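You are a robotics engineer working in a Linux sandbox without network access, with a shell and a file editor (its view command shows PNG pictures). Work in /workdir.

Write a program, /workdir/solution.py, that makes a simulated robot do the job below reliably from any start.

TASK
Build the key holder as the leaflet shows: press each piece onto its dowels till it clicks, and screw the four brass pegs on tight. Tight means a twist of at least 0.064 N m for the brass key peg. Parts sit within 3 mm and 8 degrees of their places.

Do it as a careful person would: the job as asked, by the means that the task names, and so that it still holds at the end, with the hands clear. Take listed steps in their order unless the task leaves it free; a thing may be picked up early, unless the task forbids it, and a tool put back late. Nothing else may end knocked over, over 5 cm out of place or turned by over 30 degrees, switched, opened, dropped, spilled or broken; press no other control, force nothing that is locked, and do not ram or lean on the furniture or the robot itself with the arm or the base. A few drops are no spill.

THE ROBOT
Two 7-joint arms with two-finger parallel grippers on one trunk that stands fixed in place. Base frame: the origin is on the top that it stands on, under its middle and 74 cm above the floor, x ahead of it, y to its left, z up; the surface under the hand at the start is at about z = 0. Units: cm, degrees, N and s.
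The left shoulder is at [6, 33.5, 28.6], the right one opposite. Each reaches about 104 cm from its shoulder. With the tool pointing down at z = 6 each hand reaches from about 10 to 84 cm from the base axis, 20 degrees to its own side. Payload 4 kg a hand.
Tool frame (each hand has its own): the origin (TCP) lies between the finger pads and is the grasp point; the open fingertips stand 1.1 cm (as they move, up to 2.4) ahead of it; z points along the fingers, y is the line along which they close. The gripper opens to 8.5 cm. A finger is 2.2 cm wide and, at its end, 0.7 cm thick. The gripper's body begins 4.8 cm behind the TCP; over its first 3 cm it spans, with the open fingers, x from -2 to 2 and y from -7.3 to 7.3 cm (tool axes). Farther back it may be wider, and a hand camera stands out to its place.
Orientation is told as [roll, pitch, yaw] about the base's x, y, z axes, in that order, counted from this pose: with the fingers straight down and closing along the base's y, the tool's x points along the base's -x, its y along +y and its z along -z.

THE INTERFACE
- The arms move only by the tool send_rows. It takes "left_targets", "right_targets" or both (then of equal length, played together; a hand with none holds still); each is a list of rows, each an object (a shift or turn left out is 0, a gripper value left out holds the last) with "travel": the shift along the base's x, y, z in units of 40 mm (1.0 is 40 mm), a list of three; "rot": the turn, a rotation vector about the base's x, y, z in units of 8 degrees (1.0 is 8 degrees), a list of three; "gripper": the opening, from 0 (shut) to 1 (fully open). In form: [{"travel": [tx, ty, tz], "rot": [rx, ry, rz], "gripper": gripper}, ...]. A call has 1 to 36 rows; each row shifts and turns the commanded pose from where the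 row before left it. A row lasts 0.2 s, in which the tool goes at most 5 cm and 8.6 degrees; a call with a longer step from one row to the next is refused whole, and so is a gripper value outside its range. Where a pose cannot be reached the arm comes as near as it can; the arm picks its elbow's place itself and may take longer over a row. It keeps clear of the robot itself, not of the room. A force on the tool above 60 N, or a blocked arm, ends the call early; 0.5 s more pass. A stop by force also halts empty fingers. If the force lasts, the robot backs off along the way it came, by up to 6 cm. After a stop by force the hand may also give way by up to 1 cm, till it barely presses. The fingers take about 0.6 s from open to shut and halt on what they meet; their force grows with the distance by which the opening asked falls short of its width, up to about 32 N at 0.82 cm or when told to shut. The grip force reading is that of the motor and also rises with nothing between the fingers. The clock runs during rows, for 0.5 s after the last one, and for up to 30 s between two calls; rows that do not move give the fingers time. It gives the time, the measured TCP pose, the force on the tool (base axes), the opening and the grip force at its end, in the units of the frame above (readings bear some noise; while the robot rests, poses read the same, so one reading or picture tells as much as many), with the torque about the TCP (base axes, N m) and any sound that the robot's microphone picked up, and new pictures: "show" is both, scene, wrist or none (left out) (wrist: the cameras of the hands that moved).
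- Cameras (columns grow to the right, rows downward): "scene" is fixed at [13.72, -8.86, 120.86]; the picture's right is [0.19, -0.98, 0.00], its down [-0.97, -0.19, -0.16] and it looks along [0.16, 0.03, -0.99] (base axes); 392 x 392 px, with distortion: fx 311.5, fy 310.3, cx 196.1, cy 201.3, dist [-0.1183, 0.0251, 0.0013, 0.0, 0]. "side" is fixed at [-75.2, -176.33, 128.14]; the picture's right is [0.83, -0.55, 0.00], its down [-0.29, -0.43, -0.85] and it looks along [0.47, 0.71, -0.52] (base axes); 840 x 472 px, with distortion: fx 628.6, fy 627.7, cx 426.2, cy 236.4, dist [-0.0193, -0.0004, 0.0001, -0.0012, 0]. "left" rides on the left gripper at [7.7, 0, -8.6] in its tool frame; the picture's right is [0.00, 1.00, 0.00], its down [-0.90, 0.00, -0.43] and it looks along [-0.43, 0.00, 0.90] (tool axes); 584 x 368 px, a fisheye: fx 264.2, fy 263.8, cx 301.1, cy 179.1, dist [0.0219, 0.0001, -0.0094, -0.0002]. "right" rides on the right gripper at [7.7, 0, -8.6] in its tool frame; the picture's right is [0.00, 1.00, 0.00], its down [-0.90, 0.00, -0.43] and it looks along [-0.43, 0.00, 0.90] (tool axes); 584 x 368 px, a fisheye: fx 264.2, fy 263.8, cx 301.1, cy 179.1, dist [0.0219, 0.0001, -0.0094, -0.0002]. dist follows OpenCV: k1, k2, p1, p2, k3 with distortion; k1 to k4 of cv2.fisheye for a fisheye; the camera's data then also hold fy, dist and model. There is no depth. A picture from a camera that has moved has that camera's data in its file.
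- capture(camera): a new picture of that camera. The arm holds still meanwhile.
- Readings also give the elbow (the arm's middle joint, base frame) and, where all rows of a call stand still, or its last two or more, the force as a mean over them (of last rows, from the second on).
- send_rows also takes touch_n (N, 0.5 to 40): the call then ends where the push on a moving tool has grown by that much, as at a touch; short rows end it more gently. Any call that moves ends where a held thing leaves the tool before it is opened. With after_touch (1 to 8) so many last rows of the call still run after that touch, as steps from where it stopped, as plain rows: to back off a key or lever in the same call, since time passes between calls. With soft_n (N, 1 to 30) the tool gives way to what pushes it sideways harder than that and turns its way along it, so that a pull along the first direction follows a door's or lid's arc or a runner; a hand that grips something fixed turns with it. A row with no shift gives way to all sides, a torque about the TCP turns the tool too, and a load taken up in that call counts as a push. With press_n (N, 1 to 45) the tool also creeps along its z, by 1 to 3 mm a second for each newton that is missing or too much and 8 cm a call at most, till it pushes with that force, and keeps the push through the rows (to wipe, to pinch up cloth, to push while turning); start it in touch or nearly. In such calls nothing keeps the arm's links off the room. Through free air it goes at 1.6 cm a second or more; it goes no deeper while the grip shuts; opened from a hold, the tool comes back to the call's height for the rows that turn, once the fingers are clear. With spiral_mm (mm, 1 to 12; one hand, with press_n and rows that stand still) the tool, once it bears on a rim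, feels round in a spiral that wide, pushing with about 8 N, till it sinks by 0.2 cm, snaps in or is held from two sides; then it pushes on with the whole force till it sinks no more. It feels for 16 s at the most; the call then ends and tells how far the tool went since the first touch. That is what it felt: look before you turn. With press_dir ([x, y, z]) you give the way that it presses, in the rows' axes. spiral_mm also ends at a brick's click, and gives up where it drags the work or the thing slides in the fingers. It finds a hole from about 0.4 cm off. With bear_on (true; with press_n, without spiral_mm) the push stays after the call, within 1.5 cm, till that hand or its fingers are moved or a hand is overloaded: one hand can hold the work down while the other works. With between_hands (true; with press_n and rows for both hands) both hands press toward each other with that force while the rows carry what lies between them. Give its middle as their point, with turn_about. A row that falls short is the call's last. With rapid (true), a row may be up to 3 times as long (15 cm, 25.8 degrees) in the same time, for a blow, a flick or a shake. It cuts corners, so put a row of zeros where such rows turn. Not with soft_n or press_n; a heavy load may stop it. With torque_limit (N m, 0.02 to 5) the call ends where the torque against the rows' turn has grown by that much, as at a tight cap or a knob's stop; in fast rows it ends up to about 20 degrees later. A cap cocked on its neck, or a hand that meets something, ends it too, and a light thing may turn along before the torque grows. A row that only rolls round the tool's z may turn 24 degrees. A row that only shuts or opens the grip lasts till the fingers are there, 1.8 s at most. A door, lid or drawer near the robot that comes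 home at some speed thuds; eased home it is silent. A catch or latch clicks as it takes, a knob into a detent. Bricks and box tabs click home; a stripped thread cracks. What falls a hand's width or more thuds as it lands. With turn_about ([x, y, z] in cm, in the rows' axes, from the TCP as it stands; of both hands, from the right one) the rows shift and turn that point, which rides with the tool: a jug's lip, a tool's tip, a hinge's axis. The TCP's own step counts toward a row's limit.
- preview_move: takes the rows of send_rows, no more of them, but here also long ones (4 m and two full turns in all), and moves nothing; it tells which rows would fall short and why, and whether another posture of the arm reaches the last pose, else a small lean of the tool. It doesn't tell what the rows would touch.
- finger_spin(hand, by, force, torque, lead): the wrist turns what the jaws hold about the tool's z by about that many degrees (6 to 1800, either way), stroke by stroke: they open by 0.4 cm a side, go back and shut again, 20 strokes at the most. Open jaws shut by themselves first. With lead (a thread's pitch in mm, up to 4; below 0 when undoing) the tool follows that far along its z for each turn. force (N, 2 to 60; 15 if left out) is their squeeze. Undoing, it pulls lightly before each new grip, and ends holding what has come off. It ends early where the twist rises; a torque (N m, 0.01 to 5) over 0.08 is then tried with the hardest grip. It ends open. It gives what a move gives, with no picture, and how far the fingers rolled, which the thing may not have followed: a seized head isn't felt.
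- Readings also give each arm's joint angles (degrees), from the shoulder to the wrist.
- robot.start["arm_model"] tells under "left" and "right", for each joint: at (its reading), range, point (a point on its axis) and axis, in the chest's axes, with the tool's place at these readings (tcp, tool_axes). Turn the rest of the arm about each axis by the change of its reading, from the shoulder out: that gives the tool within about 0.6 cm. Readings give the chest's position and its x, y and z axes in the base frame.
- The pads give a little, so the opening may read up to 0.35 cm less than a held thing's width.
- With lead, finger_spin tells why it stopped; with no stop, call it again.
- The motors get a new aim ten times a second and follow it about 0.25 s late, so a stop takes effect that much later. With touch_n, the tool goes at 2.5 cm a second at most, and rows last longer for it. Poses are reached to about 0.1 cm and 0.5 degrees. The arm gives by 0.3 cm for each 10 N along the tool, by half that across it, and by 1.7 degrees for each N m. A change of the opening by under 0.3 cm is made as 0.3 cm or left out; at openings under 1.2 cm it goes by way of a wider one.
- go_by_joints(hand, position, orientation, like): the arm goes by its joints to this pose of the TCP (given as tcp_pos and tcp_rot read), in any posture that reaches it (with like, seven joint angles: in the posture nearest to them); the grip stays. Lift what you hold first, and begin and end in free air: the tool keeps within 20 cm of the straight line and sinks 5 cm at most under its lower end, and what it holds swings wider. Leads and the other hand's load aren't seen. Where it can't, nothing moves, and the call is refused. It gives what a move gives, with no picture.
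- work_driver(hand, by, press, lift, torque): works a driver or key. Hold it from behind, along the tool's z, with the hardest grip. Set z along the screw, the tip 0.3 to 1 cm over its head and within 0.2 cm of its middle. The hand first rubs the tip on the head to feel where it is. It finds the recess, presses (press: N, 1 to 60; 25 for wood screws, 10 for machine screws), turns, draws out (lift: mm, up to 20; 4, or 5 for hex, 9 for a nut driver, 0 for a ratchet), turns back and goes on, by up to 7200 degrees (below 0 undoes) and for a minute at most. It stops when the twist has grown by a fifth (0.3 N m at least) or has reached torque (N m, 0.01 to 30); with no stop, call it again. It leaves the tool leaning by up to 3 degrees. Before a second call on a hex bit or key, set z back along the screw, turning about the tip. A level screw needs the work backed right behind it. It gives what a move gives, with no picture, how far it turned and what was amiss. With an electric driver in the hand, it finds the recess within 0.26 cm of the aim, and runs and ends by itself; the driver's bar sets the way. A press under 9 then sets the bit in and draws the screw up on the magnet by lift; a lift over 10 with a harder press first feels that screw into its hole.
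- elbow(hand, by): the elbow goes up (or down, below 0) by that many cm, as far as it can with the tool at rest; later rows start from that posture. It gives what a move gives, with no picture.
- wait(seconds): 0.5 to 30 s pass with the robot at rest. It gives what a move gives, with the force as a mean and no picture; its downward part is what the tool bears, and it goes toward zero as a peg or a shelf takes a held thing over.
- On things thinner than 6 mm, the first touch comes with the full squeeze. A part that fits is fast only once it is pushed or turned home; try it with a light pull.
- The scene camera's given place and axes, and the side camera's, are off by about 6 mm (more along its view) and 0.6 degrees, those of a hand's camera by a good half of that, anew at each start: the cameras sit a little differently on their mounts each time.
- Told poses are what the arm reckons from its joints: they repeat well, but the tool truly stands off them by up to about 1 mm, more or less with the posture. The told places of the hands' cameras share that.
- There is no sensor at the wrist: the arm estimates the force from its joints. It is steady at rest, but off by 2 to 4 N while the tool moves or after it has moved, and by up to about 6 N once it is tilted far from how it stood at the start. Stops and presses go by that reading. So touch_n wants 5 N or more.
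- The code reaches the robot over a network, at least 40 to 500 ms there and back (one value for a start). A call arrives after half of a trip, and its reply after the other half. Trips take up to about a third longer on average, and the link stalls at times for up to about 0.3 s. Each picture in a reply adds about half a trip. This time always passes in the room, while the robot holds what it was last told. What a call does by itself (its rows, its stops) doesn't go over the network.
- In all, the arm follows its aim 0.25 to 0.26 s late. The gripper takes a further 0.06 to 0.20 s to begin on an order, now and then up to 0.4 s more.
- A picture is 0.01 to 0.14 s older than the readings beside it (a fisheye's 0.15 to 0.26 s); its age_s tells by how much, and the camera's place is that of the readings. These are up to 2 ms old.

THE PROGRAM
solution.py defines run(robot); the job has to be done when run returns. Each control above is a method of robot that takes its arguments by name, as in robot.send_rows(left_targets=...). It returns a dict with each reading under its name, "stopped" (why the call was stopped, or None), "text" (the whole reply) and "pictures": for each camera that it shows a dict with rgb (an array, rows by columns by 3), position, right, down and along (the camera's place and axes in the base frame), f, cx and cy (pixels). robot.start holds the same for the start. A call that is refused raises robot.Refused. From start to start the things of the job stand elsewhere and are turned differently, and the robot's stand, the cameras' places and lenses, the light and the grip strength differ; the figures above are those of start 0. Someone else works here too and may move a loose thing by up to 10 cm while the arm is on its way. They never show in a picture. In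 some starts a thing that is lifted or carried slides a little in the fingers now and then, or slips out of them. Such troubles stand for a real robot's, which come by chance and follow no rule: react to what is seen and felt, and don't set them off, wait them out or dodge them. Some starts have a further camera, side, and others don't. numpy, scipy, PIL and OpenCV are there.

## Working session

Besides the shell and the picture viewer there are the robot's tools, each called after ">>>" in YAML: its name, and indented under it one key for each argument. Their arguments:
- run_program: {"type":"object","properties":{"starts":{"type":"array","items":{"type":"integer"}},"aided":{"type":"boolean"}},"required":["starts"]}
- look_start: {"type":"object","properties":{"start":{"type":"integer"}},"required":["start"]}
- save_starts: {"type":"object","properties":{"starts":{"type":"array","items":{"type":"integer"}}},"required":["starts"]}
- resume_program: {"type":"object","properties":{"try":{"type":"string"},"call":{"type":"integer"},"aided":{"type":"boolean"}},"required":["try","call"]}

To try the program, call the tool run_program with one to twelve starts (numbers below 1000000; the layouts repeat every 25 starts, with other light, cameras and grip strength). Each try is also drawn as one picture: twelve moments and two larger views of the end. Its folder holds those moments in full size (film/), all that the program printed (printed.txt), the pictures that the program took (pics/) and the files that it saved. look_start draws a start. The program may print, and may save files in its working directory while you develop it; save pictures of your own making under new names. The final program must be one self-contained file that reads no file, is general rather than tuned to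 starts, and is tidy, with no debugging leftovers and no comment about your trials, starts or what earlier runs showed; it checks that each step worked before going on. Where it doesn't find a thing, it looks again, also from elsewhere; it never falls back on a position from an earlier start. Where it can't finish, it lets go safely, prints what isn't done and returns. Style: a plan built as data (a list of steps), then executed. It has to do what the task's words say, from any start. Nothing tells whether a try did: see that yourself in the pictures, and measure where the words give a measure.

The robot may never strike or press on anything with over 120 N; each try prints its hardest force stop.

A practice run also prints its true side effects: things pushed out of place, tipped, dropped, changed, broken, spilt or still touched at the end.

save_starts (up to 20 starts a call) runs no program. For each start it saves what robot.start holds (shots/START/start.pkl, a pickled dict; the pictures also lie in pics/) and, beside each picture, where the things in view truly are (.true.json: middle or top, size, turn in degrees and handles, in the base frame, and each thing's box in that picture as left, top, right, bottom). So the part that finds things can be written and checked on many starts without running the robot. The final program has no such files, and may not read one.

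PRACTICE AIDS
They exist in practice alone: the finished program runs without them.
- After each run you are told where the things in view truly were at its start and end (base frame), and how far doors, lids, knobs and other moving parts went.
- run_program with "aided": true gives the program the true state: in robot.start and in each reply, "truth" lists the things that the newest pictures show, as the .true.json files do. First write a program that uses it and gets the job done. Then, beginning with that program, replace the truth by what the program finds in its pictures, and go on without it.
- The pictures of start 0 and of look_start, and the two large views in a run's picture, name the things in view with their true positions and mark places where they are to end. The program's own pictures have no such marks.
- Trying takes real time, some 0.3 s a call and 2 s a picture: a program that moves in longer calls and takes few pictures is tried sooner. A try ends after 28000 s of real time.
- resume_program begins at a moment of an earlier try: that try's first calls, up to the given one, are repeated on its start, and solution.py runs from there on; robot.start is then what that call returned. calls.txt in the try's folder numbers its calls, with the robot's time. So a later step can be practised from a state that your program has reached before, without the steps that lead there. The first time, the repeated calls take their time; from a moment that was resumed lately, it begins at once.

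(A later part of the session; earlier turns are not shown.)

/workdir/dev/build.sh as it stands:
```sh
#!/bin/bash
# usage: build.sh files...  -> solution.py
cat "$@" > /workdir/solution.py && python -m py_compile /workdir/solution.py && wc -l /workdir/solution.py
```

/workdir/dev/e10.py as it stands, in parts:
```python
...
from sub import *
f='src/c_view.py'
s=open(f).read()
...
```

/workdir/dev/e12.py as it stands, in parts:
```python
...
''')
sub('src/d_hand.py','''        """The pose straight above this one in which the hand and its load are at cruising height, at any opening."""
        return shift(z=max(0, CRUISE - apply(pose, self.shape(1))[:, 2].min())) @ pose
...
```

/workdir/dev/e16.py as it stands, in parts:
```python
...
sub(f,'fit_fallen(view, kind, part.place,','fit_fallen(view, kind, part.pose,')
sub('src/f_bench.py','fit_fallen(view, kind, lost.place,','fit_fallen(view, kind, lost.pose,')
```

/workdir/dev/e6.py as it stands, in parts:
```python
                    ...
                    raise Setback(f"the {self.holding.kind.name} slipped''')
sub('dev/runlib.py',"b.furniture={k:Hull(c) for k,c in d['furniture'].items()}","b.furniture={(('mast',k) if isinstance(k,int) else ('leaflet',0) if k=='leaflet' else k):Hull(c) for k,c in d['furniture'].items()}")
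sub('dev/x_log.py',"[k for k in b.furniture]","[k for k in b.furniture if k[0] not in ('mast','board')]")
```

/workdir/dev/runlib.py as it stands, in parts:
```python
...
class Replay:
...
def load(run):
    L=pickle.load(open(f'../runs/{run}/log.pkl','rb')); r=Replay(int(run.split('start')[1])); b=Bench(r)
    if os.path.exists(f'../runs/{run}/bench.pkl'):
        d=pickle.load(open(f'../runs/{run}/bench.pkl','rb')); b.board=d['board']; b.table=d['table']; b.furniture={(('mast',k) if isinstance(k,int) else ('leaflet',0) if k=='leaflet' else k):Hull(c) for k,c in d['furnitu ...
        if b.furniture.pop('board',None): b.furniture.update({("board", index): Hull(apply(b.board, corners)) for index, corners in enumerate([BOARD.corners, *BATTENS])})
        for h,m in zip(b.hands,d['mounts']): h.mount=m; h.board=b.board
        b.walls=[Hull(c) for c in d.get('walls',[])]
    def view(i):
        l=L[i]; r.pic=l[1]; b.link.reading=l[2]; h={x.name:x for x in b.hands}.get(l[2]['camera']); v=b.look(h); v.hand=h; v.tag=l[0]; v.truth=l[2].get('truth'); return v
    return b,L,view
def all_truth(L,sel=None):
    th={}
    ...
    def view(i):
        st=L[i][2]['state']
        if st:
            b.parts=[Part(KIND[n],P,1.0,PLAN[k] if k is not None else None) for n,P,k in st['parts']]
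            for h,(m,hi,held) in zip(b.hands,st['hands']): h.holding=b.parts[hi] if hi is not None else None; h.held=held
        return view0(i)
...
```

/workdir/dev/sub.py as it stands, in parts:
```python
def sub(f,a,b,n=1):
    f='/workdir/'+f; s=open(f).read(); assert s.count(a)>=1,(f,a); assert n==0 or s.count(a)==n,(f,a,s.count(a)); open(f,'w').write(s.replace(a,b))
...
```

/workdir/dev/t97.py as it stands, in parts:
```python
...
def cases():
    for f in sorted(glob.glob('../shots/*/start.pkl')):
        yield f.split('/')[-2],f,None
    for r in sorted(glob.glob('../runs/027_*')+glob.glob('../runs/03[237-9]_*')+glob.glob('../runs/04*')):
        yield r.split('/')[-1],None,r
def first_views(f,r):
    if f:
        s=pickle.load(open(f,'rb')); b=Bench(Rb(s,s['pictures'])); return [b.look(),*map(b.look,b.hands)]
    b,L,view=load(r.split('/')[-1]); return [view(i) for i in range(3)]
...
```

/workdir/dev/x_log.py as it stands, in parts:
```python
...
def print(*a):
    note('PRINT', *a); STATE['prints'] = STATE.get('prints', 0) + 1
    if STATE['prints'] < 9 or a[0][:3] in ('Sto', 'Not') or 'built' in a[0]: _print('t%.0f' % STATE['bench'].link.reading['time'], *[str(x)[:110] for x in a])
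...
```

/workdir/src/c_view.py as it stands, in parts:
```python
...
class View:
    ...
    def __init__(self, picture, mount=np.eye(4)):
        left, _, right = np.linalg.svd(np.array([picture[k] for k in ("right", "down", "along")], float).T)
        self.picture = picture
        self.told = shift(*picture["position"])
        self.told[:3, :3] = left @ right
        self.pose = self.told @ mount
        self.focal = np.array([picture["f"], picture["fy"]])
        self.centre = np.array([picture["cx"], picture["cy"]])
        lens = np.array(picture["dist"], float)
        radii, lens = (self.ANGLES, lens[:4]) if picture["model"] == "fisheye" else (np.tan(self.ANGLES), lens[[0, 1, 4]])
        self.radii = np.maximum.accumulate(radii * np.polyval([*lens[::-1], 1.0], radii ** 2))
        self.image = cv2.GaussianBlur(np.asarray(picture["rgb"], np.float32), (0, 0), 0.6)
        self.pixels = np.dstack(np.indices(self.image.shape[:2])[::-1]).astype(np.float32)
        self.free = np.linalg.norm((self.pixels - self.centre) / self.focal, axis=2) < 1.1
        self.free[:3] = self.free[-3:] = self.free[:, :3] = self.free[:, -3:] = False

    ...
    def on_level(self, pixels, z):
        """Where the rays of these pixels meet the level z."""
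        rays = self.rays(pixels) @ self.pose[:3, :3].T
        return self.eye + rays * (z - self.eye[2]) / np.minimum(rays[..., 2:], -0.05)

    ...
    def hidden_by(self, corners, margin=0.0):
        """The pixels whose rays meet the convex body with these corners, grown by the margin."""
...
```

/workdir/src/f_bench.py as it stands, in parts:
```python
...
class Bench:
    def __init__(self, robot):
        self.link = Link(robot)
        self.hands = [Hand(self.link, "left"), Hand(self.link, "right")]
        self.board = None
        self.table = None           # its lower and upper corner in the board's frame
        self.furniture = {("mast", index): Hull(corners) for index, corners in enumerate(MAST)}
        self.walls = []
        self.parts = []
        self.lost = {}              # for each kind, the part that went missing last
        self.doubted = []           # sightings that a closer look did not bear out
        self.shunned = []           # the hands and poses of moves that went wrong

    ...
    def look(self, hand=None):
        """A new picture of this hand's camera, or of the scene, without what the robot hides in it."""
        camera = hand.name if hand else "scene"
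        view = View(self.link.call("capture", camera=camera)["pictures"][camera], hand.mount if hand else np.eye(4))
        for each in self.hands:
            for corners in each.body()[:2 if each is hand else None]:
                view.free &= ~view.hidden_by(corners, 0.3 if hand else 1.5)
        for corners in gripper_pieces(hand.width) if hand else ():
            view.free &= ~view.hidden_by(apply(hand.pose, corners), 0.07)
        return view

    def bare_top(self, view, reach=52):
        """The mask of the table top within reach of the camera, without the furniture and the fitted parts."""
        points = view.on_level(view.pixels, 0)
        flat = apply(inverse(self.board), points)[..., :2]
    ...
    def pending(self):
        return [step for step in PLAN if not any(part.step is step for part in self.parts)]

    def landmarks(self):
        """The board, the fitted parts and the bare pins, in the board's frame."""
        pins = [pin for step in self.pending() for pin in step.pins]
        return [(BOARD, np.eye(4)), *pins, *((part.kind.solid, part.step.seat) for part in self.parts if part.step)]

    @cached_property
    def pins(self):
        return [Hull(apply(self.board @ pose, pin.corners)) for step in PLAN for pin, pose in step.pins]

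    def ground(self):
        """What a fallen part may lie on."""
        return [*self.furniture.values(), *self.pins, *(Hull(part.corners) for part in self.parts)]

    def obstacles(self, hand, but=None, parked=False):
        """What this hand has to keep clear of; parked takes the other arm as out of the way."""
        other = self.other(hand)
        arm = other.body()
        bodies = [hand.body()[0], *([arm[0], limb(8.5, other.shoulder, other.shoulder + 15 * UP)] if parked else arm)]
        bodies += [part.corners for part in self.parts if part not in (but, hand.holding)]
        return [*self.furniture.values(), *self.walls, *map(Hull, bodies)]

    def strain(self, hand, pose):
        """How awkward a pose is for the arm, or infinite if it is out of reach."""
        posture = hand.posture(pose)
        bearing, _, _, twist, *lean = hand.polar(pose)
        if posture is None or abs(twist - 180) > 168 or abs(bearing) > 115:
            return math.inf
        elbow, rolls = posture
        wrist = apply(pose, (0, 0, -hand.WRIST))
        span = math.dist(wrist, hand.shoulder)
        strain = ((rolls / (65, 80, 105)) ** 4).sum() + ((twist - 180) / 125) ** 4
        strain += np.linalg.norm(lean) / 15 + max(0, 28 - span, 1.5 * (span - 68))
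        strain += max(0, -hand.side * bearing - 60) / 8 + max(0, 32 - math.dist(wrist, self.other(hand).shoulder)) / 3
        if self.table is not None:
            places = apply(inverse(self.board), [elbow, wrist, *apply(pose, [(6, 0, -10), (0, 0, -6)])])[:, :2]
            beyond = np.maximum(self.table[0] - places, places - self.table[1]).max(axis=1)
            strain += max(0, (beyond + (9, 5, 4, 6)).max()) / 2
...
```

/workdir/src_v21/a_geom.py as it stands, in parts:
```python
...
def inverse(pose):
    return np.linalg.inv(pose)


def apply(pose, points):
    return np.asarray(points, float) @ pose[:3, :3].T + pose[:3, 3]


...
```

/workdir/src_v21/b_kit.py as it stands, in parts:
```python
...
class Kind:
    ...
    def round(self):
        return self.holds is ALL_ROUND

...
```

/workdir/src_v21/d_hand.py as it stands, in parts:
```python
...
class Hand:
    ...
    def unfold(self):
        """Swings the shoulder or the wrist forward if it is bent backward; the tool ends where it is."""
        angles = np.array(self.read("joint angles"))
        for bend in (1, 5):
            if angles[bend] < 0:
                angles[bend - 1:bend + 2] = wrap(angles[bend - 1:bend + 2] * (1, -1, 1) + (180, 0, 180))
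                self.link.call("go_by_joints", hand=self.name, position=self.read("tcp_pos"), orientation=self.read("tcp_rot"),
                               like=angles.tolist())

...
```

View /workdir/pics/m.png

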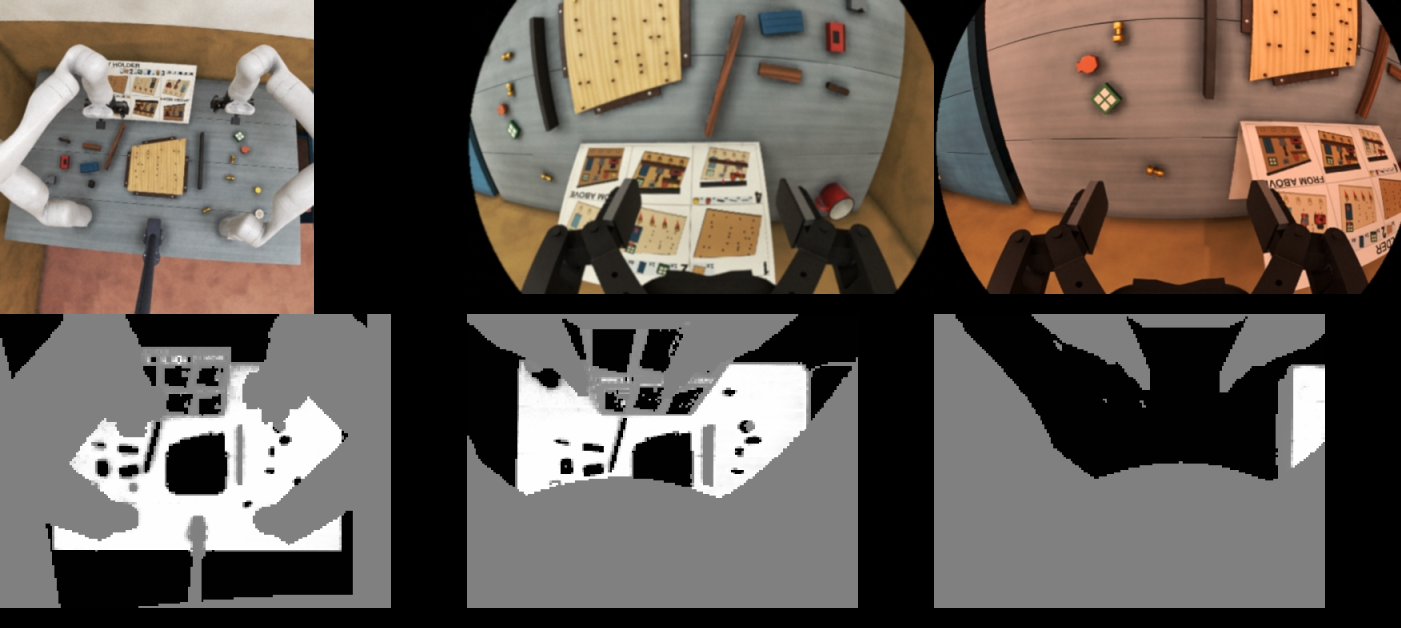

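```bash
cd /workdir/dev; export OMP_NUM_THREADS=1 OPENBLAS_NUM_THREADS=1; cat > t101.py <<'E'
from t97 import *
O={o[0]:o for k in (0,1) for o in pickle.load(open(f'/tmp/t97_new_{k}.pkl','rb'))}
out=[]
for name,f,r in list(cases())[int(sys.argv[1])::2]:
    V=first_views(f,r); P=O[name][1]
    if name=='16': P=O['1016'][1]
    for v,cam in zip(V,('scene','left','right')):
        red, green, blue = np.moveaxis(np.log(v.image + 10), 2, 0)
        raw = np.dstack([(red + green + blue) / 3, red - green, green - blue])
        xy=apply(inverse(P),v.on_level(v.pixels,0))
        m=v.free&(np.abs(xy[...,0])>24)&(np.abs(xy[...,0])<60)&(xy[...,1]>-25)&(xy[...,1]<26)
        if m.sum()<500: continue
        out.append((name,cam,np.median(raw[m],axis=0),(raw-v.tints)[0,0]))
pickle.dump(out,open(f'/tmp/t101_{sys.argv[1]}.pkl','wb'))
E
(python t101.py 0 & python t101.py 1; wait); cat > t102.py <<'E'
from runlib import *
O=sum((pickle.load(open(f'/tmp/t101_{k}.pkl','rb')) for k in (0,1)),[])
for cam in ('scene','left','right'):
    T=np.array([o[2] for o in O if o[1]==cam]); T[:,0]=np.exp(T[:,0]); print(cam,len(T)); print(np.percentile(T,[0,1,5,50,95,99,100],axis=0).T)
for o in O:
    if np.abs(o[2]-o[3])[1:].max()>0.03 or abs(o[2][0]-o[3][0])>0.25 or np.abs(o[2][1:]).max()>0.16: print(o[0],o[1],o[2],o[3]-o[2])
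E
python t102.py
```

```text
scene 202
[[ 88.094 106.334 115.319 129.949 146.651 159.121 167.901]
 [ -0.145  -0.124  -0.079  -0.037   0.001   0.024   0.03 ]
 [ -0.083  -0.066  -0.046  -0.006   0.027   0.039   0.074]]
left 202
[[ 76.766  97.922 116.438 135.632 157.628 165.8   167.042]
 [ -0.117  -0.107  -0.068  -0.035   0.007   0.057   0.077]
 [ -0.056  -0.046  -0.037  -0.001   0.036   0.048   0.055]]
right 202
[[131.42  135.211 143.696 161.307 182.315 205.347 217.22 ]
 [ -0.107  -0.089  -0.074  -0.033   0.01    0.034   0.246]
 [ -0.065  -0.056  -0.042  -0.001   0.026   0.042   0.148]]
2005 scene [ 4.677 -0.059 -0.031] [ 0.319  0.001 -0.002]
2017 right [4.968 0.246 0.148] [-0.271 -0.382 -0.187]
```

```bash
cd /workdir; python - <<'E'
import sys; sys.path.insert(0,'dev')
from sub import sub, between
sub('src/c_view.py','''    @cached_property
    def tints(self):
        """Each pixel's lightness, redness and yellowness, as logarithms against the grey table top."""
        red, green, blue = np.moveaxis(np.log(self.image + 10), 2, 0)
        tints = np.dstack([(red + green + blue) / 3, red - green, green - blue])
        tone = np.array([math.log(135), 0, 0], np.float32)
        below = self.free & (np.linalg.norm((self.on_level(self.pixels, 0) - self.eye)[..., :2], axis=2) < 60)
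        for width in ((0.7, 0.2, 0.2), (0.35, 0.07, 0.07), (0.3, 0.05, 0.05)):
            grey = (np.abs(tints - tone) < width).all(axis=2) & below
            if grey.sum() > 500:
                tone = np.median(tints[grey], axis=0)
        return tints - tone
''','''    @cached_property
    def shades(self):
        """Each pixel's lightness, redness and yellowness, as logarithms."""
        red, green, blue = np.moveaxis(np.log(self.image + 10), 2, 0)
        return np.dstack([(red + green + blue) / 3, red - green, green - blue])

    def colour_cast(self):
        """The commonest redness and yellowness ahead of the robot, which in a picture from high up are the grey table's."""
        ahead = (np.abs(self.on_level(self.pixels, 0) - (30, 0, 0)) < (30, 50, 1)).all(axis=2)
        cells = np.round(self.shades[ahead & self.free & (self.image.max(axis=2) < 245), 1:] / 0.03)
        cells, counts = np.unique(np.r_[cells, np.zeros((200, 2))], axis=0, return_counts=True)
        return 0.03 * cells[counts.argmax()]

    @cached_property
    def tints(self):
        """The shades against that of the table top."""
        tone = np.array([math.log(135), *self.cast], np.float32)
        below = self.free & (np.linalg.norm((self.on_level(self.pixels, 0) - self.eye)[..., :2], axis=2) < 60)
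        for width in ((0.7, 0.15, 0.15), (0.35, 0.07, 0.07), (0.3, 0.05, 0.05)):
            grey = (np.abs(self.shades - tone) < width).all(axis=2) & below
            if grey.sum() > 500:
                tone = np.median(self.shades[grey], axis=0)
        return self.shades - tone
''')
sub('src/c_view.py','''        self.picture = picture
''','''        self.cast = np.zeros(2)
''')
sub('src/f_bench.py','''            view.free &= ~view.hidden_by(apply(hand.pose, corners), 0.07)
        return view
''','''            view.free &= ~view.hidden_by(apply(hand.pose, corners), 0.07)
        if camera not in self.casts:
            self.casts[camera] = view.colour_cast()
        view.cast = self.casts[camera]
        return view
''')
sub('src/f_bench.py','''        self.board = None
        self.table = None ''','''        self.casts = {}             # each camera's colour cast
        self.board = None
        self.table = None ''')
sub('src/d_hand.py','''        """Swings the shoulder or the wrist forward if it is bent backward; the tool ends where it is."""''','''        """Swings the shoulder or the wrist over if it is turned round and bent backward; the tool ends where it is."""''')
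sub('src/d_hand.py','            if angles[bend] < 0:\n','            if angles[bend] < 0 and abs(angles[bend - 1]) > 90:\n')
sub('dev/runlib.py','    return b,L,view\ndef all_truth','    for i in range(3): view(i)\n    return b,L,view\ndef all_truth')
E
grep -n "\.picture" src/*.py dev/x_*.py; cd dev; export OMP_NUM_THREADS=1 OPENBLAS_NUM_THREADS=1; sed -i 's/(raw-v.tints)\[0,0\]))/(raw-v.tints)[0,0],v.cast))/' t101.py; (python t101.py 0 & python t101.py 1; wait); cat >> t102.py <<'E'
D=np.array([o[4]-o[2][1:] for o in O]); print('cast error',np.percentile(D,[0,1,50,99,100],axis=0).T)
for o in O:
    if np.abs(o[4]-o[2][1:]).max()>0.07: print(o)
E
python t102.py | tail -n +13
```

```text
2005 scene [ 4.677 -0.059 -0.031] [ 0.312  0.001 -0.002]
2017 right [4.968 0.246 0.148] [-0.086  0.003  0.003]
cast error [[-0.022 -0.019 -0.003  0.015  0.021]
 [-0.025 -0.022 -0.004  0.013  0.016]]
```

```bash
cd /workdir/dev; export OMP_NUM_THREADS=1 OPENBLAS_NUM_THREADS=1; cat > t103.py <<'E'
from runlib import *
R=[]
for f in sorted(glob.glob('../shots/*/start.pkl')):
    s=pickle.load(open(f,'rb')); n=int(f.split('/')[-2])
    for cam in ('left','right'):
        im=np.asarray(s['pictures'][cam]['rgb'],np.float32)[20:230,110:470]; g=im.mean(2)
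        noise=np.median(np.abs(cv2.Laplacian(g,cv2.CV_32F)))
        gr=lambda s:np.hypot(*np.gradient(cv2.GaussianBlur(g,(0,0),s)))
        a,b=gr(0.5),gr(1.5); m=b>np.percentile(b,98); m&=a>=cv2.dilate(a,np.ones((3,3)))*0.9
        R.append((n,cam,np.median(g),noise,np.median(a[m]/b[m]),(im.max(2)>250).mean(),s['pictures'][cam]['f']))
for k,name in ((2,'bright'),(3,'noise'),(4,'sharp'),(5,'saturated'),(6,'f')):
    S=sorted(R,key=lambda r:r[k]); print(name,np.percentile([r[k] for r in R],[0,5,50,95,100]),[(r[0],r[1][0],round(float(r[k]),2)) for r in S[:4]+S[-4:]])
E
python t103.py
```

```text
bright [ 67.    112.483 135.333 160.    183.667] [(2081, 'l', 67.0), (1012, 'l', 90.33), (21, 'l', 91.67), (2067, 'l', 97.0), (24, 'r', 171.67), (2061, 'r', 180.33), (2009, 'r', 181.0), (2076, 'r', 183.67)]
noise [1.667 2.    3.    5.667 7.   ] [(2038, 'l', 1.67), (2008, 'r', 1.67), (1022, 'r', 1.67), (2001, 'r', 2.0), (1022, 'l', 6.33), (2034, 'l', 6.33), (2084, 'l', 6.67), (22, 'l', 7.0)]
sharp [1.48  1.536 1.793 2.024 2.2  ] [(2052, 'l', 1.48), (2045, 'r', 1.5), (2021, 'l', 1.5), (2027, 'r', 1.5), (2083, 'r', 2.11), (10, 'l', 2.12), (2085, 'l', 2.2), (1010, 'l', 2.2)]
saturated [0.    0.    0.    0.072 0.176] [(0, 'r', 0.0), (1, 'l', 0.0), (10, 'l', 0.0), (1001, 'l', 0.0), (2044, 'l', 0.12), (2075, 'l', 0.15), (2079, 'l', 0.16), (1018, 'r', 0.18)]
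f [264.2 264.2 264.2 264.2 264.2] [(0, 'l', 264.2), (0, 'r', 264.2), (1, 'l', 264.2), (1, 'r', 264.2), (8, 'l', 264.2), (8, 'r', 264.2), (9, 'l', 264.2), (9, 'r', 264.2)]
```

```bash
cd /workdir; dev/build.sh src/[a-y]*.py dev/x_log.py; rm -rf src_v22; cp -r src src_v22
```

```text
2446 /workdir/solution.py
```

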